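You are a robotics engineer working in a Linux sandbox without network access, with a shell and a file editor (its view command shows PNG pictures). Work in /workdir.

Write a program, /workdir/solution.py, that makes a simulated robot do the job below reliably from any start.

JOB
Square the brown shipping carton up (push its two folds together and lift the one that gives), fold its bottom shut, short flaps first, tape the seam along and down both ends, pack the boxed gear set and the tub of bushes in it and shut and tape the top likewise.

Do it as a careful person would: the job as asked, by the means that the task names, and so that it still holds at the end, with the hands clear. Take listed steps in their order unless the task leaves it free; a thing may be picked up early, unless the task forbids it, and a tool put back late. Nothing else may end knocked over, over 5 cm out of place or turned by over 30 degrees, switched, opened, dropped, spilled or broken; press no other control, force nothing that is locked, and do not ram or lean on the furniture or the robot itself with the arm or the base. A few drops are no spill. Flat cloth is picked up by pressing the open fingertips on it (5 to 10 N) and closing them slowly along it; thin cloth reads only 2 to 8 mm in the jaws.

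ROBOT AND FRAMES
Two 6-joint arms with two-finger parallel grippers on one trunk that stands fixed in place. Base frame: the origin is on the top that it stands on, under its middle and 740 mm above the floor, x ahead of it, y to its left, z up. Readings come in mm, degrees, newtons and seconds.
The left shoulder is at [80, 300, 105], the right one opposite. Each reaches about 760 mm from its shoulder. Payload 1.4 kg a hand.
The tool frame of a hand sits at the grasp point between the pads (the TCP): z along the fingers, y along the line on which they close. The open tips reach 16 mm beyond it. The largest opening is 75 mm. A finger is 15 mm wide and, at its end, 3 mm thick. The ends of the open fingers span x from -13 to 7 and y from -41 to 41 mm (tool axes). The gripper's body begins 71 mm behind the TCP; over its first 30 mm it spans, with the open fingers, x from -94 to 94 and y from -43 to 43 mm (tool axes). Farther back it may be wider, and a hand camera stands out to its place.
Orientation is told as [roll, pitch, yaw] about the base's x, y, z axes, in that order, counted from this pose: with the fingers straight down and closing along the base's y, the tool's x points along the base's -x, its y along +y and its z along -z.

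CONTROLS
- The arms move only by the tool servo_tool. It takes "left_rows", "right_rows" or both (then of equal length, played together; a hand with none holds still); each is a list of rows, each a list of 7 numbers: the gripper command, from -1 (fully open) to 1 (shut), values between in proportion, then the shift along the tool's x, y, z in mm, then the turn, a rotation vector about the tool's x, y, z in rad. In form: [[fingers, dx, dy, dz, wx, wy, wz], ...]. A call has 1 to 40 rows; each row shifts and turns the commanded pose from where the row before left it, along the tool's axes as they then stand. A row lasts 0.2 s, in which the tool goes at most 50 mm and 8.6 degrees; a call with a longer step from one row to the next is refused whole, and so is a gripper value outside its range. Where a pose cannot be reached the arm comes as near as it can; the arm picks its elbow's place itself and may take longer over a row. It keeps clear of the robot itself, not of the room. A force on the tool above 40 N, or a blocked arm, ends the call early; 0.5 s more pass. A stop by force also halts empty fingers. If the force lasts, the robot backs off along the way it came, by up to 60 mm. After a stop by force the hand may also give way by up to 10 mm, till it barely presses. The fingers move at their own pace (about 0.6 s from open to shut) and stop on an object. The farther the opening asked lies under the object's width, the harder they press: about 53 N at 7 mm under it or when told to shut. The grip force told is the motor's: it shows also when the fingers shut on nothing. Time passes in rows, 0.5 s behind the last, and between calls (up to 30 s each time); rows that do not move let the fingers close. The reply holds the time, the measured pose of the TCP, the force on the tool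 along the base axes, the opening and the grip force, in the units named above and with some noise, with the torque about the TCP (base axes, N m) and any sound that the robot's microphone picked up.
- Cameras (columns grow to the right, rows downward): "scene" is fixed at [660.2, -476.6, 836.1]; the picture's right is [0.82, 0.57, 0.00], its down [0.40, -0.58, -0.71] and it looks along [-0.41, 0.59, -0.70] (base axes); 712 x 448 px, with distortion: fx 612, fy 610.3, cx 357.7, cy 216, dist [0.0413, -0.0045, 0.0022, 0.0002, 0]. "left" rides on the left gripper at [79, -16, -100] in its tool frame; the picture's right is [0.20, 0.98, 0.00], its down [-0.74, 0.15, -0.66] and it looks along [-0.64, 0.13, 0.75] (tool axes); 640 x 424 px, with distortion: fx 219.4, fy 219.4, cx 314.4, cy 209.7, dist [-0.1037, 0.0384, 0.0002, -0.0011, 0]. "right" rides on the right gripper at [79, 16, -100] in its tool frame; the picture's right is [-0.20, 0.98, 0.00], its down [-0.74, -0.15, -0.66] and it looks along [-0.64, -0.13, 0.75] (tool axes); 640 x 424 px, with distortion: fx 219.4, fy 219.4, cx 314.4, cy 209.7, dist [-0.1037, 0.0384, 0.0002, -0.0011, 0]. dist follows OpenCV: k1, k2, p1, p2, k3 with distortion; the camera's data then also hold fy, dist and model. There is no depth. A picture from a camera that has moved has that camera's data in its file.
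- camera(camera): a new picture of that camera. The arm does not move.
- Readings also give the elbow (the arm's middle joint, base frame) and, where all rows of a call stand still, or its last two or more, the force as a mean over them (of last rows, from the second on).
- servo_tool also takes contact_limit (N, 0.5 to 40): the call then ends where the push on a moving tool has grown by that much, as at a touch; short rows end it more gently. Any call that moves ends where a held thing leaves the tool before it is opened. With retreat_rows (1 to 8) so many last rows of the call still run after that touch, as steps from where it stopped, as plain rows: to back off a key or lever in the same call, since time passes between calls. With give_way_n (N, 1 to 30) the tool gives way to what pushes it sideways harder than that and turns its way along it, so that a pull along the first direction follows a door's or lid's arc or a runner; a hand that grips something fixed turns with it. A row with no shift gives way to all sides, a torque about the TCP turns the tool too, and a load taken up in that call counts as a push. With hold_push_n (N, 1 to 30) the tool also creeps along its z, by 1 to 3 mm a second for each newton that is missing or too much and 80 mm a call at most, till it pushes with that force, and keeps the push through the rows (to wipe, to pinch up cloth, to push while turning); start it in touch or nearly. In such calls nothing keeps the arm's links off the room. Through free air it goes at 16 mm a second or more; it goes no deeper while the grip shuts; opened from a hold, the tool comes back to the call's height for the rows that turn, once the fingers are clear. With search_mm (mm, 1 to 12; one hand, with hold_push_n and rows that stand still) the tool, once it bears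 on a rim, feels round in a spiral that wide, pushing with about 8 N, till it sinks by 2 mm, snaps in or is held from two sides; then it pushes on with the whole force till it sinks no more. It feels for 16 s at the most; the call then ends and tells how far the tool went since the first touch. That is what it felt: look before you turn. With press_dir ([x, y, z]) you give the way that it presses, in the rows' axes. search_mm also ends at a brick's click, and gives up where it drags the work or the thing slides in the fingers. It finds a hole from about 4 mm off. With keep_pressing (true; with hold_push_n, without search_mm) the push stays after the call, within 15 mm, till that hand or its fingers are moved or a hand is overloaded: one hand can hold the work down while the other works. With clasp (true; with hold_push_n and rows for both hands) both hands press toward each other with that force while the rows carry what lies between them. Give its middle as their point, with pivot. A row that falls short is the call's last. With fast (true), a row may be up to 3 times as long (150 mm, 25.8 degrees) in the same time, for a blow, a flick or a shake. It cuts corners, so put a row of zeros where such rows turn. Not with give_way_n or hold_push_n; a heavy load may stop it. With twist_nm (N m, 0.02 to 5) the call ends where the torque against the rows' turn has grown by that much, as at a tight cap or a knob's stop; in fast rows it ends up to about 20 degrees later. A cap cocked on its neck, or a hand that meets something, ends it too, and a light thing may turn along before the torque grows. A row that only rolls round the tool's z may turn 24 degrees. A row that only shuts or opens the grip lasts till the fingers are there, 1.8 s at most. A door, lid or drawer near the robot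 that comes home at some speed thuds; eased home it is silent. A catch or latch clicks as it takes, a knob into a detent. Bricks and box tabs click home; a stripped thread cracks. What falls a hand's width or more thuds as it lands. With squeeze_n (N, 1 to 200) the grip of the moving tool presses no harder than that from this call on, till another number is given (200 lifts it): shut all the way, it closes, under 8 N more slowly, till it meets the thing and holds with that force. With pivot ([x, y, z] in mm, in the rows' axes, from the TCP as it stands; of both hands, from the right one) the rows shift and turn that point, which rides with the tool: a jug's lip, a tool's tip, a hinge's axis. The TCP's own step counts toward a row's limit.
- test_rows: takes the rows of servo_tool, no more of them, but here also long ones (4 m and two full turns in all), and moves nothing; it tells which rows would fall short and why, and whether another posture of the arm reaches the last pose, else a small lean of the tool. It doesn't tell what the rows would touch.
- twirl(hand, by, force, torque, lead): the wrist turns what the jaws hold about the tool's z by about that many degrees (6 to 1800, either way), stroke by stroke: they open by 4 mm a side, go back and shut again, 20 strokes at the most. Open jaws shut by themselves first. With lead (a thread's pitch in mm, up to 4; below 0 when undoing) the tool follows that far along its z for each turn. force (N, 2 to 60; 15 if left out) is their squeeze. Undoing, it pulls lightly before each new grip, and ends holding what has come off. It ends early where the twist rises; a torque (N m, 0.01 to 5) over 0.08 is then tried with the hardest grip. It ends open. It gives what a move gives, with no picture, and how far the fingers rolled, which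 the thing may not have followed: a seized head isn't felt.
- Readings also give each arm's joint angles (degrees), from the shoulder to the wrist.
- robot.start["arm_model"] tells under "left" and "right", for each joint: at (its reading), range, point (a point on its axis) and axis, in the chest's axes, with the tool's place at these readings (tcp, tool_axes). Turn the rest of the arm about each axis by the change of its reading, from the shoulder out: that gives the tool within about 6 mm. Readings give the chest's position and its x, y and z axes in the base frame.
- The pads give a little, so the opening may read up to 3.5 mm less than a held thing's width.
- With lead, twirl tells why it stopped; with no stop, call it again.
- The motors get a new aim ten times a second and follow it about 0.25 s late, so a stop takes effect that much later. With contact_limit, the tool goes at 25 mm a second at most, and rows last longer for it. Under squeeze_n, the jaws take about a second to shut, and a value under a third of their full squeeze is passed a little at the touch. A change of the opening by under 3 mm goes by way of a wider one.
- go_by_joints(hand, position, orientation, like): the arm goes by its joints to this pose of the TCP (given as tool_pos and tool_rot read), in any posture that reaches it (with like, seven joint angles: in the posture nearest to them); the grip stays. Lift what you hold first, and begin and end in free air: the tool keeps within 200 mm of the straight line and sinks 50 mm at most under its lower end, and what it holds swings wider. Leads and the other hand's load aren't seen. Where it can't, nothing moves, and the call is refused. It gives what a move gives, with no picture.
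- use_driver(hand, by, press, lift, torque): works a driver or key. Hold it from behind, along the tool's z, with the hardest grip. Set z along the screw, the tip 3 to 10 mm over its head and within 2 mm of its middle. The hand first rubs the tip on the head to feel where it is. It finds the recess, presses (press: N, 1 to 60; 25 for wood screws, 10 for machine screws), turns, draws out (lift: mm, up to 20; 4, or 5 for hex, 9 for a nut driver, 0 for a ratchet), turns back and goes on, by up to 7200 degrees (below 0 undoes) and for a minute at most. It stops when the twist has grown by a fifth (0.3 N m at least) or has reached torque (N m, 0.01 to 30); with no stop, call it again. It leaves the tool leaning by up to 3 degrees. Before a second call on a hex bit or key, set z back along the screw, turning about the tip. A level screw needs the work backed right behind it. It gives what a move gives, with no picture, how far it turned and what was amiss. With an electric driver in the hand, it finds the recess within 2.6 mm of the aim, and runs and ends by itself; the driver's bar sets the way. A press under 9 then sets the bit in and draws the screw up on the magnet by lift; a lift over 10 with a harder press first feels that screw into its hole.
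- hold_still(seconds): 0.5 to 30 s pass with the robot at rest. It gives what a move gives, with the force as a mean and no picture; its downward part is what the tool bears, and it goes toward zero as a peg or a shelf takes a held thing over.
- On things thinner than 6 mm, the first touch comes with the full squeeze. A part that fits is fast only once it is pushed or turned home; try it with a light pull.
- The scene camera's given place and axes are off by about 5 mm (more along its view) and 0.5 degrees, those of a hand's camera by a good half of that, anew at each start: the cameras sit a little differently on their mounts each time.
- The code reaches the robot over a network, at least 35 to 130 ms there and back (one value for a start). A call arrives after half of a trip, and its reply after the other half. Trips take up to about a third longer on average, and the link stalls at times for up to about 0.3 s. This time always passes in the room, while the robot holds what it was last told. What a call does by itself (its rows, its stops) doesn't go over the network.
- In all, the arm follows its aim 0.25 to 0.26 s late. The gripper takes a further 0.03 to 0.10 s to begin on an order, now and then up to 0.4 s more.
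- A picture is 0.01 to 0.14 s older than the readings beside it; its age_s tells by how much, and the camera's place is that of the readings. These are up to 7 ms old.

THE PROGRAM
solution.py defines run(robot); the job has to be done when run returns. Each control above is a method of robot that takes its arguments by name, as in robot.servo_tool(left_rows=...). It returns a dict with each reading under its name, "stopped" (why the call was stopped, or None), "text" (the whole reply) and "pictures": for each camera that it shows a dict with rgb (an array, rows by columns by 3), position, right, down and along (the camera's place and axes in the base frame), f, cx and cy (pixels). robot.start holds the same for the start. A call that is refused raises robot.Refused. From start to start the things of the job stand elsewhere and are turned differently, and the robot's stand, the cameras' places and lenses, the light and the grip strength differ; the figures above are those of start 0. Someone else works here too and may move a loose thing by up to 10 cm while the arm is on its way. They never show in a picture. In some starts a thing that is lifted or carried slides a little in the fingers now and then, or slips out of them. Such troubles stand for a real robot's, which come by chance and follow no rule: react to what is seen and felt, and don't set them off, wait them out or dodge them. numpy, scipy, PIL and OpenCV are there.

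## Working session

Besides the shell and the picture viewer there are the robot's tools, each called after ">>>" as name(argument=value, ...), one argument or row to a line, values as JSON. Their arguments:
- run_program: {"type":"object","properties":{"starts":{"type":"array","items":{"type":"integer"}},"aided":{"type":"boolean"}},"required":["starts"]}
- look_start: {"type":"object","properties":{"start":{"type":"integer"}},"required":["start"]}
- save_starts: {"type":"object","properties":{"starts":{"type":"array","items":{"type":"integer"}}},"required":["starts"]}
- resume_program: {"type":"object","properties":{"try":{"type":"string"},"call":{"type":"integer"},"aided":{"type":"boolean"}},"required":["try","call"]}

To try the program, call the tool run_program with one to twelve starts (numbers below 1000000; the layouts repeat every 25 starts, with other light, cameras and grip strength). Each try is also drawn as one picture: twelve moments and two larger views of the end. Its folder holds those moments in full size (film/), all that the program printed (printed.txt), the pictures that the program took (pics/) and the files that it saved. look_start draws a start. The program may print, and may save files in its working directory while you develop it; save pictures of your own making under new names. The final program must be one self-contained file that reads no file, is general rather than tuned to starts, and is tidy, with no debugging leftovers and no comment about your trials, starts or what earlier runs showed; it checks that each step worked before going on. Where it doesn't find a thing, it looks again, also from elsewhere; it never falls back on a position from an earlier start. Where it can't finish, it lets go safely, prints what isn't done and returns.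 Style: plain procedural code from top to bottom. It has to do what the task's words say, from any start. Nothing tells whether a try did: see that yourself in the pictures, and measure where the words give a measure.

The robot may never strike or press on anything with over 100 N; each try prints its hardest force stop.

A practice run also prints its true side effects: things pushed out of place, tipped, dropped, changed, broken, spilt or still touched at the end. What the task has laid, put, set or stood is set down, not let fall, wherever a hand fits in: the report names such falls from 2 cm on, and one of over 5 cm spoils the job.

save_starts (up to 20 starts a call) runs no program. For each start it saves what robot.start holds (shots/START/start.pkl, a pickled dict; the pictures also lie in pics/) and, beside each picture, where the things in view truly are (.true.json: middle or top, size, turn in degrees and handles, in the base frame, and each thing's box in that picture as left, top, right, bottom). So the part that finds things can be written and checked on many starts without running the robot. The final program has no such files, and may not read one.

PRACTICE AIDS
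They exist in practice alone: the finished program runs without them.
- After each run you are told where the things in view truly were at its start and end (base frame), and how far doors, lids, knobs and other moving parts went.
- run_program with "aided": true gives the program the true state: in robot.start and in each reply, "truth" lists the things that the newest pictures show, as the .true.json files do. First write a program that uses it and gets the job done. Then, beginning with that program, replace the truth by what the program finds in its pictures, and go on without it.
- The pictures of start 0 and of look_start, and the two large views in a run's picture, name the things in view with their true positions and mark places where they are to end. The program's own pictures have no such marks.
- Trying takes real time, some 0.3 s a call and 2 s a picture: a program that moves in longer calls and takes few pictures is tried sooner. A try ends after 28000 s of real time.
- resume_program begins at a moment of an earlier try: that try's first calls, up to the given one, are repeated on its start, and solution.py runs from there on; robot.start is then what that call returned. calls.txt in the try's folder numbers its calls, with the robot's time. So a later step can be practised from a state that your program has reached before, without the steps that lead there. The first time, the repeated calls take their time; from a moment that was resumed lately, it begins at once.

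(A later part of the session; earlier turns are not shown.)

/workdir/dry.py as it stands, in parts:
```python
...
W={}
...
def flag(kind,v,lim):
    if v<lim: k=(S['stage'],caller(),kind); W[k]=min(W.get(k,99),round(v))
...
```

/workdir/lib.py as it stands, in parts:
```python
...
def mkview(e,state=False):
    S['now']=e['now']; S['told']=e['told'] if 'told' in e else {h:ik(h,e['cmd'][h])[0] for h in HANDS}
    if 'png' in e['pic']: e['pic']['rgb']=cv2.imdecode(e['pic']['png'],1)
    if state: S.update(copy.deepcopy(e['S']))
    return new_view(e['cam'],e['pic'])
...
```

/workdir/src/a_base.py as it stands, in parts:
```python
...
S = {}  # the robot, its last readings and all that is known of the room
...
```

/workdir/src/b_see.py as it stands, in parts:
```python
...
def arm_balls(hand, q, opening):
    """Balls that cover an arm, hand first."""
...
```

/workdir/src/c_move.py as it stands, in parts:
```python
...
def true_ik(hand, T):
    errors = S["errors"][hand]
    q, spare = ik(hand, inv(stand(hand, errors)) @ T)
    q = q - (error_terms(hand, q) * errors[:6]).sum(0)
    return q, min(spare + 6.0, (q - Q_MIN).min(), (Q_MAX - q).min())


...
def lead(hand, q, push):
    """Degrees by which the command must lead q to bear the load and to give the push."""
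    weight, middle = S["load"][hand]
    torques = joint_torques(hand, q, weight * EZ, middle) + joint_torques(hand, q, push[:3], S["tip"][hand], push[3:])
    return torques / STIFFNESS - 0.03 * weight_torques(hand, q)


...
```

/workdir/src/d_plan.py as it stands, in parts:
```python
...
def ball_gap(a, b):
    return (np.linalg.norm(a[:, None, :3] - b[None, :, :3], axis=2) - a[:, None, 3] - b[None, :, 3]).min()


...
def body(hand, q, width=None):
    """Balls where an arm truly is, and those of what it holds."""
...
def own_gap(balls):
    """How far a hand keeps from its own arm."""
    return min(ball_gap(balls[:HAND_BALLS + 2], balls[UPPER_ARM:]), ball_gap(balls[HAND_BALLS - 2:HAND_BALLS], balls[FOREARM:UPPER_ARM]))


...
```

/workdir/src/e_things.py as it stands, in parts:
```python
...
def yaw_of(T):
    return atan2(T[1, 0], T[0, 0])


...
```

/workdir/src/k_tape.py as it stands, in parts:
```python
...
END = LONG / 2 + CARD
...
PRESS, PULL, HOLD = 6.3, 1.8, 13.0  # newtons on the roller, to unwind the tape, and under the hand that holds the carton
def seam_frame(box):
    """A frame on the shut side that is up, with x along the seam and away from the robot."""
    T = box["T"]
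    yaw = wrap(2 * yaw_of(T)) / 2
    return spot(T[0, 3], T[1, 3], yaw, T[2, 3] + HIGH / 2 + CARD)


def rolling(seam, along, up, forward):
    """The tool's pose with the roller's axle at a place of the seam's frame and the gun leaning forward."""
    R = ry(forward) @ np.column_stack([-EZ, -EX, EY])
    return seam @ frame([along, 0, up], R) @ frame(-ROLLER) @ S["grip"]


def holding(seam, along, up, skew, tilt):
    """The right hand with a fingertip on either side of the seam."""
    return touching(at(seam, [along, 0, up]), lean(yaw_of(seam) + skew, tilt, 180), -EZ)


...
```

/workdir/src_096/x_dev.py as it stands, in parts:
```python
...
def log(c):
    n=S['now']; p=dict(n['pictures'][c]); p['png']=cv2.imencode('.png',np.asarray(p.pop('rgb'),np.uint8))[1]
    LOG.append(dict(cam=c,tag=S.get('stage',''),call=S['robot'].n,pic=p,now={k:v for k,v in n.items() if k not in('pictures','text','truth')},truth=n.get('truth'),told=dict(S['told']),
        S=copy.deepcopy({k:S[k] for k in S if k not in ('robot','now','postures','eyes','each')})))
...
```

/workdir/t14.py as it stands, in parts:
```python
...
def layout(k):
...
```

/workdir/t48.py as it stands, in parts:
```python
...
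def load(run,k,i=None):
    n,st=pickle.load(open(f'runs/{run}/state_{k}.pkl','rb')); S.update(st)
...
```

```bash
cd /workdir; cat > t.py <<'E'
from lib import *
import sys,os
def pair(a,b):
    D=np.linalg.norm(a[:,None,:3]-b[None,:,:3],axis=2)-a[:,None,3]-b[None,:,3]; i,j=np.unravel_index(D.argmin(),D.shape); return round(D.min()),int(i),int(j)
for run in sys.argv[1:]:
    L=pickle.load(open(f'runs/{run}/log.pkl','rb'))
    for i,e in enumerate(L):
        st=e['S']
        if e['cam']=='right' and st['holds']['left']=='gun' and st['push']['right'][2]<-5:
            mkview(e,True); seam=seam_frame(S['box']); out=[]
            qr=S['told']['right']+lead('right',S['aim']['right'],np.r_[seam[:3,[0,2]]@(-0.4*PRESS,-HOLD),0,0,0])-lead('right',S['aim']['right'],S['push']['right'])
            R=arm_balls('right',qr,75)
            for along,up,push in ((-END-14,-53,(PRESS,0)),(-END-12,-22,(PRESS,1)),(-END-12,-9,(PRESS,1)),(-END-12,25,(0.4,0))):
                q,sp=true_ik('left',rolling(seam,along,up,3)); q=q+lead('left',q,np.r_[seam[:3,[0,2]]@push,0,0,0])
                B=arm_balls('left',q,22)
                out.append((pair(B,R),round(own_gap(B))))
            print(run[4:],e['tag'],seam[:3,3].round(0),round(yaw_of(seam)),*out,q.round(0))
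E
python3 t.py $(ls runs | grep ^098_)
```

```text
start100 4 [243.  95. 174.] 39 ((50, 0, 36), 151) ((48, 0, 36), 149) ((52, 0, 36), 148) ((83, 0, 36), 157) [-100.  -37.  113.   -2.   47.    1.]
start100 9 [250.  93. 102.] 41 ((50, 0, 35), 136) ((38, 0, 36), 154) ((38, 0, 36), 153) ((56, 0, 37), 161) [-97. -40. 130. -17.  47.   1.]
start101 4 [251.  87. 173.] 43 ((34, 0, 36), 147) ((18, 0, 36), 145) ((17, 1, 36), 143) ((37, 0, 36), 152) [-95. -33. 113.   1.  49.   3.]
start101 9 [242.  99. 100.] 45 ((39, 0, 35), 118) ((16, 0, 35), 143) ((12, 0, 35), 145) ((17, 0, 36), 155) [-97. -34. 123.   3.  54.  -3.]
start105 4 [241.  94. 174.] 41 ((35, 0, 36), 151) ((36, 0, 36), 150) ((40, 0, 36), 149) ((69, 0, 36), 157) [-99. -35. 111.  -4.  50.  -0.]
start105 9 [241.  95. 102.] 43 ((34, 0, 35), 138) ((24, 0, 36), 153) ((24, 0, 36), 152) ((47, 0, 37), 161) [-98. -38. 129. -20.  51.   1.]
start107 4 [252.  94. 173.] 43 ((28, 0, 35), 151) ((11, 1, 36), 148) ((9, 1, 36), 147) ((31, 0, 36), 155) [-93. -34. 112.   5.  47.  -2.]
start107 9 [248.  90. 102.] 41 ((37, 0, 35), 121) ((13, 0, 35), 147) ((9, 0, 35), 153) ((17, 0, 36), 161) [-94. -38. 128.  -3.  47.  -4.]
start111 4 [245.  96. 173.] 44 ((26, 0, 35), 148) ((3, 1, 36), 146) ((-1, 1, 36), 144) ((22, 0, 36), 153) [-93. -34. 114.   1.  49.   2.]
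start111 4 [248.  96. 171.] 43 ((20, 0, 35), 148) ((0, 1, 36), 146) ((-1, 1, 36), 145) ((27, 0, 36), 154) [-92. -34. 114.   2.  48.   2.]
start111 4 [247.  98. 169.] 44 ((26, 0, 35), 149) ((5, 0, 35), 147) ((1, 1, 36), 146) ((21, 0, 36), 154) [-92. -33. 111.   8.  49.  -3.]
start111 4 [252.  95. 168.] 42 ((25, 0, 35), 151) ((4, 1, 36), 149) ((1, 1, 36), 148) ((22, 0, 36), 155) [-91. -34. 113.   6.  46.  -2.]
start112 4 [251.  89. 173.] 36 ((62, 0, 36), 151) ((64, 0, 36), 149) ((68, 0, 36), 148) ((95, 0, 37), 156) [-97. -34. 107.   6.  42.  -1.]
start112 9 [246.  97. 101.] 43 ((65, 0, 36), 142) ((54, 0, 36), 150) ((54, 0, 36), 149) ((67, 0, 37), 159) [-101.  -37.  128.  -16.   53.    2.]
start115 4 [245.  97. 174.] 38 ((40, 0, 36), 150) ((43, 0, 36), 148) ((49, 0, 36), 147) ((83, 0, 36), 155) [-99. -37. 110.   2.  46.   1.]
start115 9 [244. 100. 101.] 44 ((36, 0, 36), 147) ((23, 0, 36), 152) ((23, 0, 36), 151) ((43, 0, 37), 160) [-98. -37. 126. -11.  50.  -1.]
start116 4 [253.  91. 173.] 43 ((35, 0, 36), 148) ((27, 0, 36), 146) ((29, 0, 36), 144) ((56, 0, 36), 153) [-94. -33. 112.   2.  47.   3.]
start116 9 [249.  95. 102.] 43 ((39, 0, 35), 129) ((26, 0, 36), 151) ((22, 0, 36), 150) ((35, 0, 37), 158) [-95. -37. 128.  -9.  48.   2.]
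start118 4 [251.  92. 173.] 39 ((32, 0, 36), 147) ((22, 1, 36), 144) ((22, 1, 36), 143) ((46, 0, 36), 152) [-94. -36. 114.   2.  46.   5.]
start118 9 [248.  93. 101.] 42 ((36, 0, 35), 125) ((21, 0, 35), 147) ((18, 0, 36), 146) ((28, 1, 37), 155) [-96. -38. 131. -14.  51.   6.]
start119 4 [249.  95. 173.] 43 ((36, 0, 36), 150) ((30, 0, 36), 148) ((33, 0, 36), 147) ((60, 0, 36), 156) [-96. -35. 113.  -0.  50.  -0.]
start119 9 [242.  98. 102.] 44 ((39, 0, 35), 137) ((24, 0, 36), 152) ((22, 0, 36), 151) ((37, 0, 37), 160) [-97. -38. 128. -11.  52.  -1.]
start120 4 [248.  94. 173.] 42 ((25, 0, 36), 152) ((13, 0, 36), 150) ((15, 0, 36), 149) ((43, 0, 36), 157) [-94. -34. 112.   3.  49.  -3.]
start120 9 [250.  91. 102.] 42 ((34, 0, 35), 132) ((18, 0, 35), 152) ((16, 0, 36), 153) ((29, 1, 37), 161) [-95. -39. 132. -16.  49.  -0.]
start122 4 [206. 144. 173.] 45 ((50, 0, 36), 135) ((44, 0, 36), 133) ((46, 0, 36), 132) ((72, 0, 36), 144) [-116.  -39.  114.   -4.   69.    4.]
start122 9 [201. 148. 101.] 47 ((49, 0, 36), 117) ((37, 0, 36), 141) ((36, 0, 36), 141) ((55, 0, 37), 153) [-115.  -42.  128.   -7.   72.   -4.]
```

```bash
cd /workdir; cat dry.py dry.sh; cat src/j_fold.py
```

```text
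# dry.py "layouts" seed : kinematic dry run of the whole job
from t14 import *
import traceback
np.set_printoptions(precision=0)
rng=np.random.default_rng(int(sys.argv[2]) if len(sys.argv)>2 else 0)
W={}
def caller():
    st=[f.name for f in traceback.extract_stack() if f.name not in ('send_','follow','through','straight','caller','flag','roll','<lambda>','jaws','settle')]
    return st[-1] if st[-1] not in ('travel','bend_flaps','leave_flaps','meet_flaps','clasp') else st[-2]+'.'+st[-1][:4]
def flag(kind,v,lim):
    if v<lim: k=(S['stage'],caller(),kind); W[k]=min(W.get(k,99),round(v))
def send_(told,**o):
    n=max(map(len,told.values()))
    for i in list(range(0,n,2))+[n-1]:
        q={h:(told[h][min(i,len(told[h])-1)] if h in told else S['told'][h]) for h in HANDS}
        B={h:arm_balls(h,np.array(q[h]),S['jaws'][h]) for h in HANDS}
        flag('arms',ball_gap(B['left'],B['right']),3)
        for h in told:
            flag('own'+h[0],own_gap(B[h]),-2); b=body(h,np.array(q[h]))[0][:FIXED]
            flag('pole'+h[0],block_gaps(b,POLE).min(),2)
            for nm,t in S['things'].items():
                if nm!='carton' and caller() not in ('pick','release','set_down'): flag(nm[:4]+h[0],block_gaps(b,t).min(),0)
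    for h in told: S['told'][h]=np.array(told[h][-1])
    S['heard']+='rip'
lib.send=send_; lib.joints=lambda h:S['aim'].get(h,HOME); lib.opening=lambda h:S['jaws'][h]; lib.wait=lambda s:0; lib.anchor=lambda h:0
lib.tool=lambda h:aim(h)
lib.take=lambda *c:[]; lib.holds_on=lambda h:True; lib.tape_seen=lambda *a:True; lib.evidence=lambda v,k,p:np.ones(len(p))
for n in 'say show tell judge onwalls gun'.split(): setattr(lib,n,lambda *a:0)
lib.find=lambda v,n,*a:S[n]@spot(*rng.normal(size=3)*[3,3,1.5*(n!='tub')])
def noisy(b,s=1): return varied(b,np.r_[rng.normal(size=4)*[4,4,1.5,1.5*(b['angle']>10)]*s,np.zeros(8)]),0.9
lib.fit_carton=lambda v,b,s:noisy(b); lib.fit_shut=lambda v,b:noisy(b,.5)
def see_(h,v): in_hand(h,'gun',shifted(S['first grip'],rng.normal(size=3)*[3,0,3])@frame(R=ry(rng.normal()*3))); return True
lib.see_grip=see_
pw=lib.part_walls
def pw_(*a): pw(*a); return True
lib.part_walls=pw_
if __name__=='__main__':
  for k in eval(sys.argv[1]):
    layout(k); W.clear(); t=time.time(); msg=''
    for i,(name,step) in list(enumerate(STEPS))[1:]:
        S['stage']=i
        try: step()
        except Trouble as e: msg=f'FAIL {i} {e} '+'>'.join(f.name for f in traceback.extract_tb(sys.exc_info()[2])[1:]); break
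    print(k,'t',round(time.time()-t),msg,' '.join(f'{s}:{c}:{n}={v}' for (s,c,n),v in W.items()),flush=True)
export OMP_NUM_THREADS=1 OPENBLAS_NUM_THREADS=1; (python3 dry.py "list($1)[::2]" $2 > v/o1.txt 2>&1 &  python3 dry.py "list($1)[1::2]" $2 > v/o2.txt 2>&1; wait); cat v/o1.txt v/o2.txt | sort -s -n -k1,1 | cut -c1-${3:-420}


# ---------------------------------------------------------------- folding flaps

SETTING = 15  # seconds that a crease takes to set; it then springs back by two fifths


def bent(box, flaps, angle):
    angles = box["flaps"].copy()
    angles[list(flaps)] = angle
    return carton(box["T"], box["angle"], angles)


def flaps_on_top(pair):
    """For each hand, the upper flap of that one of these two walls which is on its side."""
    return {h: k + 4 * (S["box"]["T"][2, 2] < 0) for h, k in facing_walls(S["box"], pair).items()}


def plan_folds(flaps, end, choices, fade=0.0):
    """For each hand, a function that gives its pose and its push at an angle of its flap."""
    box, reach = S["box"], 54.0
    angles = np.linspace(0, end, 4)
    shapes = [carton_blocks(bent(box, flaps.values(), a)) for a in angles]

    def pressing(hand, choice, angle, off=0.0):
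        (skew, tilt, roll), k = choice, flaps[hand]
        F, inward = flap_frame(box, k, angle), flap_frame(box, k, 0)[:3, 1]
        azimuth = atan2(inward[1], inward[0]) + SIDE[hand] * skew * (1 - fade * angle / end)
        R = lean(azimuth, max(tilt - 0.22 * max(angle - 20, 0), 28), -SIDE[hand] * roll)
        torque = np.interp(angle - box["flaps"][k], [0, 25, 90], [0, 1.1, 1.4]) * (WIDE if k % 4 < 2 else LONG)
        return touching(at(F, [0, -CARD - off, reach]), R, F[:3, 1]), torque / reach * F[:3, 1]

    plans, busy = {}, [h for h in HANDS if h not in flaps]
    mates = [body(h, S["aim"][h])[0] for h in busy] * len(angles)
    for h in flaps:
        best = easiest(h, choices, lambda c: [pressing(h, c, a, 16 * (a == 0))[0] for a in angles], shapes, mates=mates, enough=24)
        plans[h] = partial(pressing, h, best)
        mates = [body(h, true_ik(h, plans[h](a)[0])[0], 0.0)[0] for a in angles]
    return plans


def meet_flaps(plans, angle=0.0):
    use_fingertips({h: 0.0 for h in plans})
    for h, plan in plans.items():
        travel(h, plan(angle, 20)[0], margin=14)
    settle(*plans, within=3.0)
    straight({h: plan(angle)[0] for h, plan in plans.items()}, 8)


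def bend_flaps(plans, start, end, step=5.0, down=0.0, brace=None):
    """Push the flaps from one angle to another, and at last so many newtons down; False if one of them does not give.

    A bracing hand stays where it is and pushes back.
    """
    angles = np.linspace(start, end, int(abs(end - start) / step) + 2)[1:]
    more = np.linspace(0, down * EZ, len(angles))
    paths = {h: [plan(a)[0] for a in angles] for h, plan in plans.items()}
    pushes = {h: [plan(a)[1] for a in angles] - more for h, plan in plans.items()}
    if brace:
        paths[brace] = [aim(brace)] * len(angles)
        pushes[brace] = S["push"][brace][2] * EZ - pushes[OTHER[brace]] * [0.5, 0.5, 0]
    through(paths, pushes)
    lags = [(at(aim(h), TIP) - tip(h)) @ unit(pushes[h][-1] - 0.01 * EZ) for h in plans]
    say('bend', end, np.round(lags)); tell()  #D
    return sum(lags) < 8 + 5 * len(lags)


def leave_flaps(plans, start, rest):
    angles = np.linspace(start, rest, int((start - rest) / 10) + 2)
    through({h: [plan(a)[0] for a in angles] + [plan(rest, off)[0] for off in (12, 25)] for h, plan in plans.items()},
            {h: [f * S["push"][h][:3] for f in np.r_[np.linspace(1, 0, len(angles)) ** 2, 0, 0]] for h in plans})


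def fold_short(end):
    """Fold both short flaps in, far past level and long enough for the creases to set."""
    flaps = flaps_on_top((0, 1))
    start = np.clip(S["box"]["flaps"][list(flaps.values())].min(), 0, 80)
    plans = plan_folds(flaps, end, leans((0, 15, -15, 30, 45, -30, -45), (60, 52, 45), (180, 150, -150)), 0.65)
    meet_flaps(plans, start)
    bend_flaps(plans, start, end)
    wait(SETTING)
    leave_flaps(plans, end, 72)
    note_carton(bent(S["box"], flaps.values(), 0.6 * end))


def trap_short_flaps():
    """Hold both short flaps down with the left hand till the right hand has turned its long flap over them.

    Short flaps that stand a little open would jam the long ones. The right hand
    bears on the flap's rim, since a push on its face would slide the carton away.
    """
    seam, k = seam_frame(S["box"]), flaps_on_top((2, 3))["right"]
    F, spread = flap_frame(S["box"], k, 0), lean(yaw_of(seam) - 90, 20, 180)

    def on_rim(skew, angle, off=0.0):
        R = lean(atan2(F[1, 1], F[0, 1]) - skew, np.interp(angle, [30, 85], [74, 54]), 90)
        point = at(F @ frame(R=rx(-angle)), [0, -CARD, FLAP]) + 22 * R[:, 2] + (off + 8) * EZ
        inward, down = (np.interp(angle, [0, 6, 22, 50], forces) for forces in ([0, 1, 2.5, 0.5], [0, 10, 10, 7]))
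        return tip_at(point, R), inward * F[:3, 1] - down * EZ

    toppling = partial(on_rim, easiest("right", (15, 22, 29, 36, 8), lambda skew: [on_rim(skew, a, 20 * (a == 0))[0] for a in (0, 30, 60, 86)],
                                       [None] * 4, enough=12))
    above, start = reaching("left", tip_at(at(seam, [0, 24, 95]), spread)), max(S["box"]["flaps"][k], 0)
    use_fingertips({"left": 75.0})
    make_room("left", above)
    travel("left", above, margin=12)
    straight({"left": tip_at(at(seam, [0, 22, 32]), spread)}, 10)
    settle("left")
    straight({"left": tip_at(at(seam, [0, 22, -12]), spread)}, 5, {"left": -3 * EZ})
    meet_flaps({"right": toppling}, start)
    gives = bend_flaps({"right": toppling}, start, 46, 2.0)
    straight({"left": above}, 12, {"left": NO_PUSH})
    if not gives:
        return leave_flaps({"right": toppling}, 40, 0)
    bend_flaps({"right": toppling}, 46, 86, 3.0)
    wait(SETTING)
    leave_flaps({"right": toppling}, 86, 50)
    note_carton(bent(bent(S["box"], flaps_on_top((0, 1)).values(), 87), [k], 50))


def fold_long():
    """Fold both long flaps over the short ones: together if they stand alike, or else the lower one first."""
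    flaps = flaps_on_top((2, 3))
    starts = {h: np.clip(S["box"]["flaps"][k], 0, 60) for h, k in flaps.items()}
    first, second = sorted(HANDS, key=starts.get, reverse=True)
    choices = leans((0, 15, 30, 45, 60, -15), (60, 52, 68), (60, 90, 30, 180, 135))
    held, brace, half = {}, None, starts[second] + 30
    if starts[first] > starts[second] + 25:
        held, brace = plan_folds({first: flaps[first]}, 92, choices), first
        meet_flaps(held, starts[first])
        bend_flaps(held, starts[first], 92, down=7.0)
        note_carton(bent(S["box"], [flaps[first]], 90))
    plans = plan_folds({h: k for h, k in flaps.items() if h != brace}, 92, choices)
    meet_flaps(plans, starts[second])
    if not bend_flaps(plans, starts[second], half + 10, brace=brace):
        leave_flaps(plans, half, starts[second])
        return leave_flaps(held, 92, 45) if held else None
    bend_flaps(plans, half + 10, 92, brace=brace)
    wait(SETTING)
    leave_flaps({**held, **plans}, 92, 45)
    note_carton(bent(bent(S["box"], flaps.values(), 52), flaps_on_top((0, 1)).values(), 90))
```

```bash
cd /workdir; cat > t.py <<'E'
from lib import *
import sys,os
for run in sys.argv[1:]:
    L=pickle.load(open(f'runs/{run}/log.pkl','rb')); done=set()
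    for i,e in enumerate(L):
        st=e['S']
        if e['cam']=='right' and st['holds']['left']=='gun' and st['push']['right'][2]<-5 and e['tag'] not in done:
            done.add(e['tag']); mkview(e,True); seam=seam_frame(S['box']); 
            Ls=[];Lt=[]
            for along,up,push in ((-END-14,-53,(PRESS,0)),(-END-12,-22,(PRESS,1)),(-END-12,-9,(PRESS,1)),(-END-12,25,(0.4,0)),(-END+20,25,(0.4,0))):
                q,sp=true_ik('left',rolling(seam,along,up,3)); Lt.append(np.vstack(body('left',q))); q=q+lead('left',q,np.r_[seam[:3,[0,2]]@push,0,0,0]); Ls.append(arm_balls('left',q,22))
            Ls=np.vstack(Ls); Lt=np.vstack(Lt)
            print(run,e['tag'],'err L',S['errors']['left'][0].round(1),S['errors']['left'][6].round(1),'R',S['errors']['right'][0].round(1),S['errors']['right'][6].round(1))
            for tilt in (32,40,48):
                row=[]
                for skew in (40,48,54,60,66):
                    q,sp=true_ik('right',holding(seam,68,-2,skew,tilt)); t=ball_gap(body('right',q,75)[0],Lt)
                    q=q+lead('right',q,np.r_[seam[:3,[0,2]]@(-0.4*PRESS,-HOLD),0,0,0])
                    row.append(f"{skew}: n{ball_gap(arm_balls('right',q,75),Ls):.0f} t{t:.0f} sp{sp:.0f}")
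                print('   tilt',tilt,' | '.join(row),q.round(0))
E
python3 t.py 098_start111 098_start107 098_start101 098_start112; cat t14.py | head -40
```

```text
098_start111 4 err L [-2.   0.3 -1.4 -4.9 -0.6 -0.4] [-3.1  3.   1.4  0.1 -0.3 -0.1] R [-2.1 -0.4  1.4 -0.6  0.4  0.3] [ 3.1 -1.9 -1.6  0.1 -0.8 -0.1]
   tilt 32 40: n-13 t5 sp15 | 48: n-12 t7 sp11 | 54: n-9 t9 sp4 | 60: n-4 t12 sp-7 | 66: n-2 t15 sp-13 [ 60.  57.  15. 101.  23. -47.]
   tilt 40 40: n-7 t14 sp34 | 48: n3 t21 sp30 | 54: n9 t25 sp26 | 60: n11 t27 sp20 | 66: n12 t29 sp13 [ 58.  45.  40.  84.  28. -47.]
   tilt 48 40: n0 t16 sp50 | 48: n10 t26 sp45 | 54: n16 t33 sp41 | 60: n23 t40 sp35 | 66: n29 t43 sp28 [ 55.  36.  59.  70.  34. -45.]
098_start107 4 err L [-1.2  0.1 -1.  -5.3 -1.   1.2] [-3.1 -0.2 -0.4  0.3 -0.4 -0.1] R [-2.   0.3 -0.4 -0.1 -0.7  2.4] [ 3.   0.7  0.2  0.2 -0.5 -0.1]
   tilt 32 40: n-5 t7 sp17 | 48: n-3 t10 sp12 | 54: n-1 t12 sp7 | 60: n4 t14 sp-6 | 66: n6 t17 sp-11 [ 59.  57.  15. 101.  23. -49.]
   tilt 40 40: n-0 t16 sp36 | 48: n9 t24 sp31 | 54: n16 t26 sp27 | 60: n19 t28 sp22 | 66: n21 t30 sp15 [ 57.  43.  43.  83.  29. -49.]
   tilt 48 40: n6 t18 sp51 | 48: n19 t27 sp47 | 54: n24 t34 sp42 | 60: n31 t42 sp36 | 66: n37 t44 sp29 [ 54.  35.  61.  69.  35. -47.]
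098_start107 9 err L [-1.2  0.1 -1.  -5.3 -1.   1.2] [-3.1 -0.2 -0.4  0.3 -0.4 -0.1] R [-2.   0.3 -0.4 -0.1 -0.7  2.4] [ 3.   0.7  0.2  0.2 -0.5 -0.1]
   tilt 32 40: n-4 t25 sp39 | 48: n-2 t29 sp36 | 54: n0 t30 sp33 | 60: n3 t32 sp30 | 66: n7 t34 sp26 [ 59.  42.  60.  71.  23. -47.]
   tilt 40 40: n7 t22 sp54 | 48: n14 t31 sp51 | 54: n19 t37 sp47 | 60: n21 t44 sp43 | 66: n22 t47 sp38 [ 57.  35.  73.  60.  29. -47.]
   tilt 48 40: n3 t19 sp68 | 48: n17 t34 sp62 | 54: n28 t41 sp58 | 60: n34 t49 sp53 | 66: n41 t57 sp49 [ 54.  31.  85.  50.  34. -45.]
098_start101 4 err L [-0.9 -0.4 -0.9 -4.3  0.5 -2.2] [-2.1  1.2 -1.1  0.1  0.2 -0.1] R [-1.4  0.5  0.2 -1.7  1.5  2.8] [ 1.5 -0.6 -1.7 -0.1 -0.7 -0.1]
   tilt 32 40: n1 t2 sp16 | 48: n4 t5 sp11 | 54: n8 t7 sp6 | 60: n13 t10 sp-5 | 66: n16 t12 sp-10 [ 58.  56.  16. 102.  22. -50.]
   tilt 40 40: n9 t12 sp33 | 48: n18 t20 sp29 | 54: n24 t22 sp25 | 60: n25 t23 sp19 | 66: n28 t25 sp12 [ 55.  42.  45.  85.  28. -50.]
   tilt 48 40: n16 t13 sp49 | 48: n25 t22 sp44 | 54: n32 t29 sp40 | 60: n40 t37 sp34 | 66: n44 t39 sp27 [ 53.  34.  62.  71.  34. -49.]
098_start101 9 err L [-0.9 -0.4 -0.9 -4.3  0.5 -2.2] [-2.1  1.2 -1.1  0.1  0.2 -0.1] R [-1.4  0.5  0.2 -1.7  1.5  2.8] [ 1.5 -0.6 -1.7 -0.1 -0.7 -0.1]
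   tilt 32 40: n-6 t15 sp35 | 48: n-3 t19 sp32 | 54: n1 t21 sp28 | 60: n5 t23 sp24 | 66: n10 t25 sp20 [ 60.  46.  54.  76.  22. -51.]
   tilt 40 40: n8 t16 sp50 | 48: n14 t24 sp46 | 54: n17 t31 sp42 | 60: n19 t36 sp37 | 66: n22 t38 sp32 [ 57.  39.  68.  65.  28. -50.]
   tilt 48 40: n7 t12 sp65 | 48: n21 t25 sp60 | 54: n29 t33 sp55 | 60: n36 t41 sp50 | 66: n39 t47 sp43 [ 55.  34.  79.  55.  34. -49.]
098_start112 4 err L [ 2.5 -0.3  0.4  1.6 -2.3 -1.3] [ 1.5  1.6 -1.9 -0.1 -0.8  0.2] R [ 3.1  0.4  0.2 -4.3 -3.   0.6] [-1.8 -1.9 -1.   0.2 -0.3  0.2]
   tilt 32 40: n49 t21 sp15 | 48: n55 t24 sp12 | 54: n60 t26 sp8 | 60: n61 t29 sp3 | 66: n62 t31 sp-7 [ 52.  55.  16. 103.  23. -42.]
   tilt 40 40: n58 t26 sp33 | 48: n63 t34 sp30 | 54: n67 t40 sp26 | 60: n72 t43 sp22 | 66: n77 t45 sp16 [ 50.  37.  52.  81.  28. -42.]
   tilt 48 40: n60 t24 sp48 | 48: n71 t37 sp45 | 54: n79 t45 sp41 | 60: n85 t51 sp36 | 66: n89 t59 sp31 [ 48.  30.  68.  67.  34. -40.]
098_start112 9 err L [ 2.5 -0.3  0.4  1.6 -2.3 -1.3] [ 1.5  1.6 -1.9 -0.1 -0.8  0.2] R [ 3.1  0.4  0.2 -4.3 -3.   0.6] [-1.8 -1.9 -1.   0.2 -0.3  0.2]
   tilt 32 40: n42 t22 sp33 | 48: n48 t24 sp29 | 54: n52 t26 sp26 | 60: n54 t28 sp22 | 66: n54 t30 sp18 [ 54.  45.  54.  77.  24. -47.]
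   tilt 40 40: n49 t21 sp47 | 48: n55 t29 sp44 | 54: n59 t36 sp40 | 60: n64 t42 sp35 | 66: n69 t44 sp30 [ 51.  38.  68.  66.  30. -47.]
   tilt 48 40: n55 t19 sp62 | 48: n65 t33 sp58 | 54: n71 t40 sp53 | 60: n75 t48 sp48 | 66: n80 t55 sp42 [ 49.  33.  80.  56.  36. -46.]
from lib import *
import lib,json,sys,os
def layout(k):
    fs=[f for j in range(k,200,25) for f in glob.glob(f'runs/0[89]?_start{j}/state_1.pkl')]
    begin(Fake(k))
    if fs:
        S.update(pickle.load(open(sorted(fs)[-1],'rb'))[1]); S.setdefault("gun's place",S['gun']); return
    T={}
    for c in ('scene','left','right'):
        for t in json.load(open(f'shots/{k}/pics/000_{c}.true.json'))['things']: T[t['name']]=t
    for d in glob.glob(f'runs/0[67][0-7]_start{k}/log.pkl'):
        for e in pickle.load(open(d,'rb'))[:26]:
            for t in e['truth'] or []: T.setdefault(t['name'],t)
    t=T['brown shipping carton inside']; B=t['yaw']<0
    m=spot(*t['top'][:2],t['yaw'])@spot(75,43,0); note_carton(flat_at(m))
    for n,tn,d in (('gear set','boxed gear set',None),('tub','tub of bushes',None),('gun','red tape gun',spot(200,-480,10) if B else spot(130,520,-170)),('leaflet','carton leaflet',spot(-165,220,90))):
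        note(n,spot(*T[tn]['centre'][:2],T[tn]['yaw']*(n!='tub')) if tn in T else d if d is not None else spot(150,-200,0))
    e=({14:350,21:350,17:300}).get(k,400)
    S['table']=(spot(300,-60 if k==22 else -170,0),np.array([350,600])) if B else (spot(e-350,220,0),np.array([350,600]))
    for h in HANDS: S['aim'][h]=HOME
    S["gun's place"]=S['gun']; draw_postures()
if __name__=='__main__':
    def pick_(h,n,w): g,e=best_grip(h,n,S[n],w); in_hand(h,n,g); print(' e',round(e),end='')
    def put_(h,p): n=S['holds'][h]; empty(h); note(n,p)
    lib.pick=pick_; lib.put=put_; lib.say=lambda *a:print(' |',*a[1:],end='')
    np.set_printoptions(precision=0)
    for k in eval(sys.argv[1]):
        m=layout(k); t=time.time(); print(k,end='')
        try:
            clear_table()
            note_carton(carton(shifted(S['station'],123*EZ),90,[90,90,45,45,0,0,0,0])); print(' TAPE',end=''); fetch('left','gun',grips('gun',True)); put_('left',S['gun'])
            for n in GOODS: S['things'].pop(n)
            note_carton(carton(shifted(S['station'],52*EZ),90,[90]*8)); print(' BACK',end=''); return_gun()
        except Trouble as e: print(' FAIL',e,end='')
        print(' t',round(time.time()-t))
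```

```bash
cd /workdir; grep -n "mate" src/[e-v]_*.py | cut -c1-240; grep -n "ease(" src/[e-v]_*.py | cut -c1-200; cat src/h_work.py
```

```text
src/j_fold.py:34:    mates = [body(h, S["aim"][h])[0] for h in busy] * len(angles)
src/j_fold.py:36:        best = easiest(h, choices, lambda c: [pressing(h, c, a, 16 * (a == 0))[0] for a in angles], shapes, mates=mates, enough=24)
src/j_fold.py:38:        mates = [body(h, true_ik(h, plans[h](a)[0])[0], 0.0)[0] for a in angles]
src/k_tape.py:151:    mates = [np.vstack(body("left", S["aim"]["left"]))] * 2
src/k_tape.py:153:                     lambda c: [holding(seam, -55, up, *c) for up in (25, 0)], [None] * 2, 75.0, mates)
src/h_work.py:38:        hand, press = max(options, key=lambda o: min(grip_ease(o[0], T @ o[1]) + 0.05 * ik(o[0], T @ o[1])[1] for T in (middle, goal)))
src/i_turn.py:81:                found.append((min(ease(hand, T, shapes, 50.0).min() for T, (_, shapes, _) in zip(poses, stops)), k, pinch))
src/m_pack.py:45:def grip_ease(hand, T, name=None):
src/m_pack.py:50:    low, high = (ease(hand, P, S["things"]["carton"], 60.0 if name == "gun" else 75.0, ignore=name) for P in poses)
src/m_pack.py:56:    scores = [grip_ease(hand, T @ grip, name) - 0.05 * k - 0.02 * abs(ik(hand, T @ grip)[0][5]) for k, grip in enumerate(choices)]
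src/m_pack.py:78:def release(hand, name):
src/m_pack.py:147:        release(hand, name)
src/m_pack.py:167:    release(hand, name)
src/m_pack.py:180:    release(hand, name)
src/p_job.py:154:        fetch(hand, "gun", [g for g in grips("gun") if grip_ease(hand, place @ g, "gun") > 8] or [best_grip(hand, "gun", place, grips("gun"))[0]])
src/p_job.py:183:            release(hand, name)


# ---------------------------------------------------------------- squaring the carton

HOME = np.array([0.0, -5.0, 95.0, 65.0, 0.0, 0.0])
NO_PUSH = np.zeros(3)


def tip(hand):
    return at(tool(hand), S["tip"][hand])


def shifted(T, by):
    return frame(by) @ T


def use_fingertips(widths):
    for h in widths:
        S["tip"][h] = TIP
    if any(abs(S["jaws"][h] - w) > 0.5 for h, w in widths.items()):
        jaws(widths, squeeze_n=200)


def low_fold(box):
    """The frame on the table at the fold that stays down."""
    corner = at(box["T"], [-(LONG + WIDE * cos(box["angle"])) / 2, -WIDE / 2 * sin(box["angle"]), 0])
    return spot(corner[0], corner[1], yaw_of(box["T"]))


def drag_flat(goal, hands):
    """Press the carton flat and slide it to a place under the spread fingertips of one hand, or more exactly under both."""
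    middle, angle = low_fold(S["box"]) @ frame((LONG + WIDE) / 2 * EX), max(S["box"]["angle"], FLAT)
    if hands == 2:
        side = np.sign(goal[1, 0])
        presses = {h: tip_at([105 * side * SIDE[h], 0, 10], lean(90 + 90 * side * SIDE[h], 18, -90 * SIDE[h])) for h in HANDS}
    else:
        options = [(h, spot(x, 0, yaw) @ tip_at([0, 0, 11], lean(0, 8, 180))) for h in HANDS for x in (0, -40) for yaw in range(0, 360, 30)]
        hand, press = max(options, key=lambda o: min(grip_ease(o[0], T @ o[1]) + 0.05 * ik(o[0], T @ o[1])[1] for T in (middle, goal)))
        make_room(hand, middle @ press)
        make_room(hand, goal @ press)
        presses = {hand: press}

    def over(T, up=0.0, a=FLAT):
        raised = WIDE * np.array([cos(a) - 1, 0, sin(a) - sin(FLAT)])
        return {h: T @ shifted(press, up * EZ + raised * (0.5 if press[0, 3] < -80 else 1)) for h, press in presses.items()}

    use_fingertips({h: 75.0 if hands == 1 else 0.0 for h in presses})
    for h, T in over(middle, 30, angle).items():
        travel(h, T, margin=16)
    settle(*presses)
    straight(over(middle), 6)
    down = {h: -(7.5 - 1.5 * hands) * EZ for h in presses}
    straight(over(middle), pushes=down, least=3)
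    through({h: [T @ press for T in glide(middle, goal, 8)] for h, press in presses.items()},
            {h: down[h] + 1.8 * unit((over(goal)[h] - over(middle)[h])[:3, 3]) for h in presses})
    for _ in range(2):
        misses = {h: (at(T, TIP) - tip(h)) * [1, 1, 0] for h, T in over(goal).items()}
        say('drag', misses)  #D
        if max(np.linalg.norm(miss) for miss in misses.values()) > 3:
            straight({h: shifted(aim(h), miss) for h, miss in misses.items()}, 4)
    straight(over(goal), pushes=down, least=2)
    straight(over(goal, 3), pushes={h: NO_PUSH for h in presses}, least=2)
    straight(over(goal, 40, angle), 12)
    note_carton(lying(low_fold(flat_at(goal)), angle))


def lifting(fold, point, tilt, skew=0.0):
    """The pose of the hand at the fold that gives."""
    s = np.sign(fold[1, 0])
    return tip_at(point, lean(yaw_of(fold) + 180 - s * skew, tilt, -90 * s))


def stopping(fold, point, tilt):
    """The pose of the hand at the fold that stays down."""
    return tip_at(point, lean(yaw_of(fold), tilt, 90 * np.sign(fold[1, 0])))


def plant(stop, fold):
    """Press the fingertips on the table behind the low fold; gives their place."""
    straight({stop: stopping(fold, at(fold, [-9, 0, 3]), 30)}, 6)
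    straight({stop: stopping(fold, at(fold, [-7, 0, 0]), 30)}, 3, {stop: 2 * fold[:3, 0] - 6 * EZ}, least=3)
    return at(fold, [-7, 0, tip(stop)[2] + 1])


def part_walls(fold, rest, lifter):
    """Push the folds of the flat carton together and lift the one that gives; False if the walls stay together."""
    stop, along = OTHER[lifter], fold[:3, 0]
    travel(lifter, lifting(fold, at(fold, [382, 0, 35]), 15, -24))
    straight({lifter: lifting(fold, at(fold, [378, 0, 3]), 15, -24)}, 6)
    straight({lifter: lifting(fold, at(fold, [375, 0, 1]), 15, -24)}, 3, {lifter: -along - 2 * EZ}, least=2)
    straight({lifter: lifting(fold, at(fold, [349, 0, 1]), 15, -4)}, 4)
    straight({lifter: aim(lifter), stop: stopping(fold, rest, 30)}, 4, {lifter: -6 * along, stop: 6 * along - 7 * EZ}, least=3)
    corner = tip(stop) * [1, 1, 0] + 2 * EZ
    span = np.linalg.norm((tip(lifter) - corner)[:2])
    along = unit((tip(lifter) - corner) * [1, 1, 0])

    def squeeze(rise, force, bevel, tilt, step):
        slope = along * cos(rise) + EZ * sin(rise)
        straight({lifter: lifting(fold, corner + (span - 3) * slope, bevel - rise), stop: stopping(fold, rest, tilt)}, step,
                 {lifter: -force * slope, stop: max(6, 0.7 * force) * along - 7 * EZ}, least=3)
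        return span - np.linalg.norm(tip(lifter) - tip(stop))

    squeeze(8, 6, 15, 30, 10)
    squeeze(14, 7, 8, 34, 10)
    # The walls part when the fingertips bear right on the creases, so they are rolled over the folds.
    for force, bevel, tilt in ((12, 3, 42), (16, 3, 46), (19, 3, 48), (20, 3, 41), (21, 3, 32), (23, 3, 24), (24, 3, 48), (25, 3, 40),
                               (25, 9, 30), (27, 18, 46), (28, 12, 38), (28, 6, 24), (28, 0, 42), (29, 3, 50), (29, 3, 30)):
        closer = squeeze(14, force, bevel, tilt, 4)
        say('squeeze', force, bevel, tilt, round(closer, 1), *[(np.round(S["now"][h + "_ft_force"]), felt_push(h).round()) for h in (lifter, stop)])  #D
        if closer > 12:
            break
    slipped = closer > 2.6 * force
    squeeze(14, 9, bevel, tilt, 4)
    if closer > 12 and not slipped:
        return True
    if not slipped:
        squeeze(0, 6, 15, 30, 8)
    straight({lifter: shifted(aim(lifter), 30 * along + 5 * EZ), stop: shifted(aim(stop), 20 * EZ - 12 * along)},
             8, {h: NO_PUSH for h in HANDS})
    return False


def square_up():
    """Push the folds together and lift the one that gives, till the walls stand."""
    fold, start = low_fold(S["box"]), S["box"]["angle"]
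    along = fold[:3, 0]
    lifter = "left" if along[1] > 0 else "right"
    stop = OTHER[lifter]
    # The hands work a little beyond the walls' middle, where the lifting one is clear of its own shoulder.
    inward = frame(SIDE[lifter] * np.clip(215 - at(fold, [LONG + WIDE, 0, 0])[0], 0, 28) * EY)
    fold = fold @ inv(inward)

    def raising(angle, off=0.0):
        point = at(fold, [LONG + WIDE * cos(angle) + 9 + off, 0, CARD + WIDE * sin(angle) - 12])
        return max((lifting(fold, point, tilt) for tilt in range(-5, 10)), key=lambda T: min(true_ik(lifter, T)[1], 0))

    def push(angle):
        return -np.interp(angle, [10, 45], [12, 5]) * unit((LONG + WIDE * cos(angle)) * along + WIDE * sin(angle) * EZ)

    use_fingertips({lifter: 0, stop: 0})
    travel(stop, stopping(fold, at(fold, [-20, 0, 35]), 30), margin=16)
    rest = plant(stop, fold)
    if start > 10:
        travel(lifter, raising(start, 25), margin=16)
    elif part_walls(fold, rest, lifter):
        start = 40
    else:
        return
    fold = spot(*(tip(stop) + 4 * along)[:2], yaw_of(fold))
    note_carton(lying(fold @ inward, 61))
    angles = np.linspace(start, 106, int((106 - start) / 3) + 1)
    straight({lifter: raising(start), stop: stopping(fold, rest, 44)}, 5, {lifter: push(start), stop: 5 * along - 6 * EZ}, least=4)
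    through({lifter: [raising(a) for a in angles]}, {lifter: [push(a) for a in angles]})
    # Both hands slide the carton away from the shoulder that its walls will lean toward.
    slide = max(-SIDE[lifter] * fold[1, 3] - 95, 0) * along
    straight({stop: stopping(fold, rest + 9 * EZ - 3 * along, 50)}, 4, {stop: 4 * along}, least=3)
    fold = shifted(fold, slide)
    straight({lifter: raising(106), stop: shifted(aim(stop), slide)}, 6, {stop: 4.5 * along, lifter: 0.7 * push(106)})
    show(stop); show(lifter); tell()  #D
    wait(8)
    through({lifter: [raising(a) for a in range(106, 48, -6)], stop: [aim(stop)] * 7}, {h: NO_PUSH for h in HANDS})
    straight({lifter: shifted(aim(lifter), 30 * along + 15 * EZ), stop: shifted(aim(stop), -15 * along)}, 10)
    tell()  #D
    box, share = fit_carton(take("scene", *HANDS), lying(fold @ inward, 61), 60)
    judge(box, share)  #D
    if share > 0.5:
        fold = low_fold(box) @ inv(inward)
    note_carton(lying(fold @ inward, 61))
    overbend(fold, inward, lifter)


def overbend(fold, inward, hand):
    """Lean the walls well past upright and hold them there, since the creases spring back."""
    along, stop = fold[:3, 0], OTHER[hand]
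    use_fingertips({hand: 36})

    def straddling(angle, off=0.0):
        top = 2 * CARD + WIDE * sin(angle)
        wall = (CARD + (top - 19 - CARD) * cos(angle)) / sin(angle)
        point = at(fold, [LONG + wall - 15.3 + 0.7 * off, 0, top - 9.5 + 0.7 * off])
        return tip_at(point, lean(yaw_of(fold) + 180, 32, -90 * SIDE[hand]))

    def push(angle, spring):
        steep = np.interp(angle, [60, 100, 135], [38, 70, 88])
        return max(4.0, spring / sin(angle - steep)) * -(along * cos(steep) + EZ * sin(steep))

    def rising(angles):
        through({hand: [straddling(a) for a in angles]}, {hand: [push(a, (a - 55) / 16) for a in angles]})

    straight({stop: stopping(fold, plant(stop, fold), 48)}, 8, {stop: 3 * along - 6 * EZ})
    straight({hand: straddling(61, 30)}, 15)
    straight({hand: straddling(61)}, 6)
    rising(np.linspace(61, 103, 14))
    show(hand); tell()  #D
    straight({stop: shifted(aim(stop), 12 * EZ - 15 * along)}, 8, {stop: NO_PUSH})
    note_carton(lying(fold @ inward, 103))
    travel(stop, HOME, margin=12)
    tell()  #D
    rising(np.linspace(103, 138, 12)[1:])
    wait(16)
    show(hand); tell()  #D
    back = np.linspace(138, 82, 15)[1:]
    through({hand: [straddling(a) for a in back]}, {hand: [push(max(a, 110), (a - 82) / 12) for a in back]})
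    show(hand); tell()  #D
    straight({hand: straddling(82, 30)}, 6, {hand: NO_PUSH})
    note_carton(lying(fold @ inward, 85))
```

```bash
cd /workdir; python3 - <<'E'
s=open('dry.py').read()
s=s.replace("flag('arms',ball_gap(B['left'],B['right']),3)","flag('arms',ball_gap(B['left'],B['right']),float(os.environ.get('LIM',3)))")
s=s.replace("layout(k); W.clear();","layout(k); 'ERR' in os.environ and S['errors'].update({h:float(os.environ.get('K',1))*e for h,e in pickle.load(open('runs/'+os.environ['ERR']+'/state_1.pkl','rb'))[1]['errors'].items()}); W.clear();")
open('dry.py','w').write(s)
E
ERR=098_start111 LIM=14 sh dry.sh "[11,7,22,5]" 5 700; python3 - <<'E'
import glob,pickle,numpy as np
np.set_printoptions(precision=1,suppress=True,linewidth=200)
R={}
for f in sorted(glob.glob('/workdir/runs/09[0-9]_*/state_1.pkl')):
    e=pickle.load(open(f,'rb'))[1]['errors']; R[f.split('start')[1].split('/')[0]]=np.r_[e['left'][0],e['right'][0]]
A=np.array(list(R.values())); print(len(A)); print(A.std(0)); print(A.min(0)); print(A.max(0)); print(np.sort(A[:,0]+A[:,6]))
E
```

```text
5 t 40  1:hover_over.trav:polel=1 4:tape_near_end:arms=2 8:trap_short_flaps.meet:leafr=-3 8:trap_short_flaps.bend:arms=10 9:tape_near_end:arms=8
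7 t 20  4:bring_gun:polel=-3 4:tape_near_end:arms=5 4:lift_holder:arms=14 8:trap_short_flaps.bend:arms=13
11 t 20  4:bring_gun:polel=-3 4:tape_near_end:arms=5 4:lift_holder:arms=14 8:trap_short_flaps.bend:arms=13
22 t 47  1:pick:ownl=-6 8:trap_short_flaps.bend:arms=10 9:tape_near_end:arms=8
24
[1.  0.3 0.8 2.2 1.1 2.3 1.2 0.3 0.6 2.  1.3 2.1]
[-2.  -0.5 -1.5 -5.3 -2.5 -4.3 -2.1 -0.7 -0.5 -4.3 -3.  -3.1]
[2.6 0.7 1.5 1.8 1.3 3.6 3.1 0.6 1.5 4.  2.2 4. ]
[-4.1 -3.2 -2.5 -2.4 -2.3 -1.7 -1.5 -1.  -1.  -0.8 -0.4 -0.4 -0.1 -0.1  0.   0.3  0.4  0.7  0.9  1.1  1.5  1.9  5.2  5.6]
```

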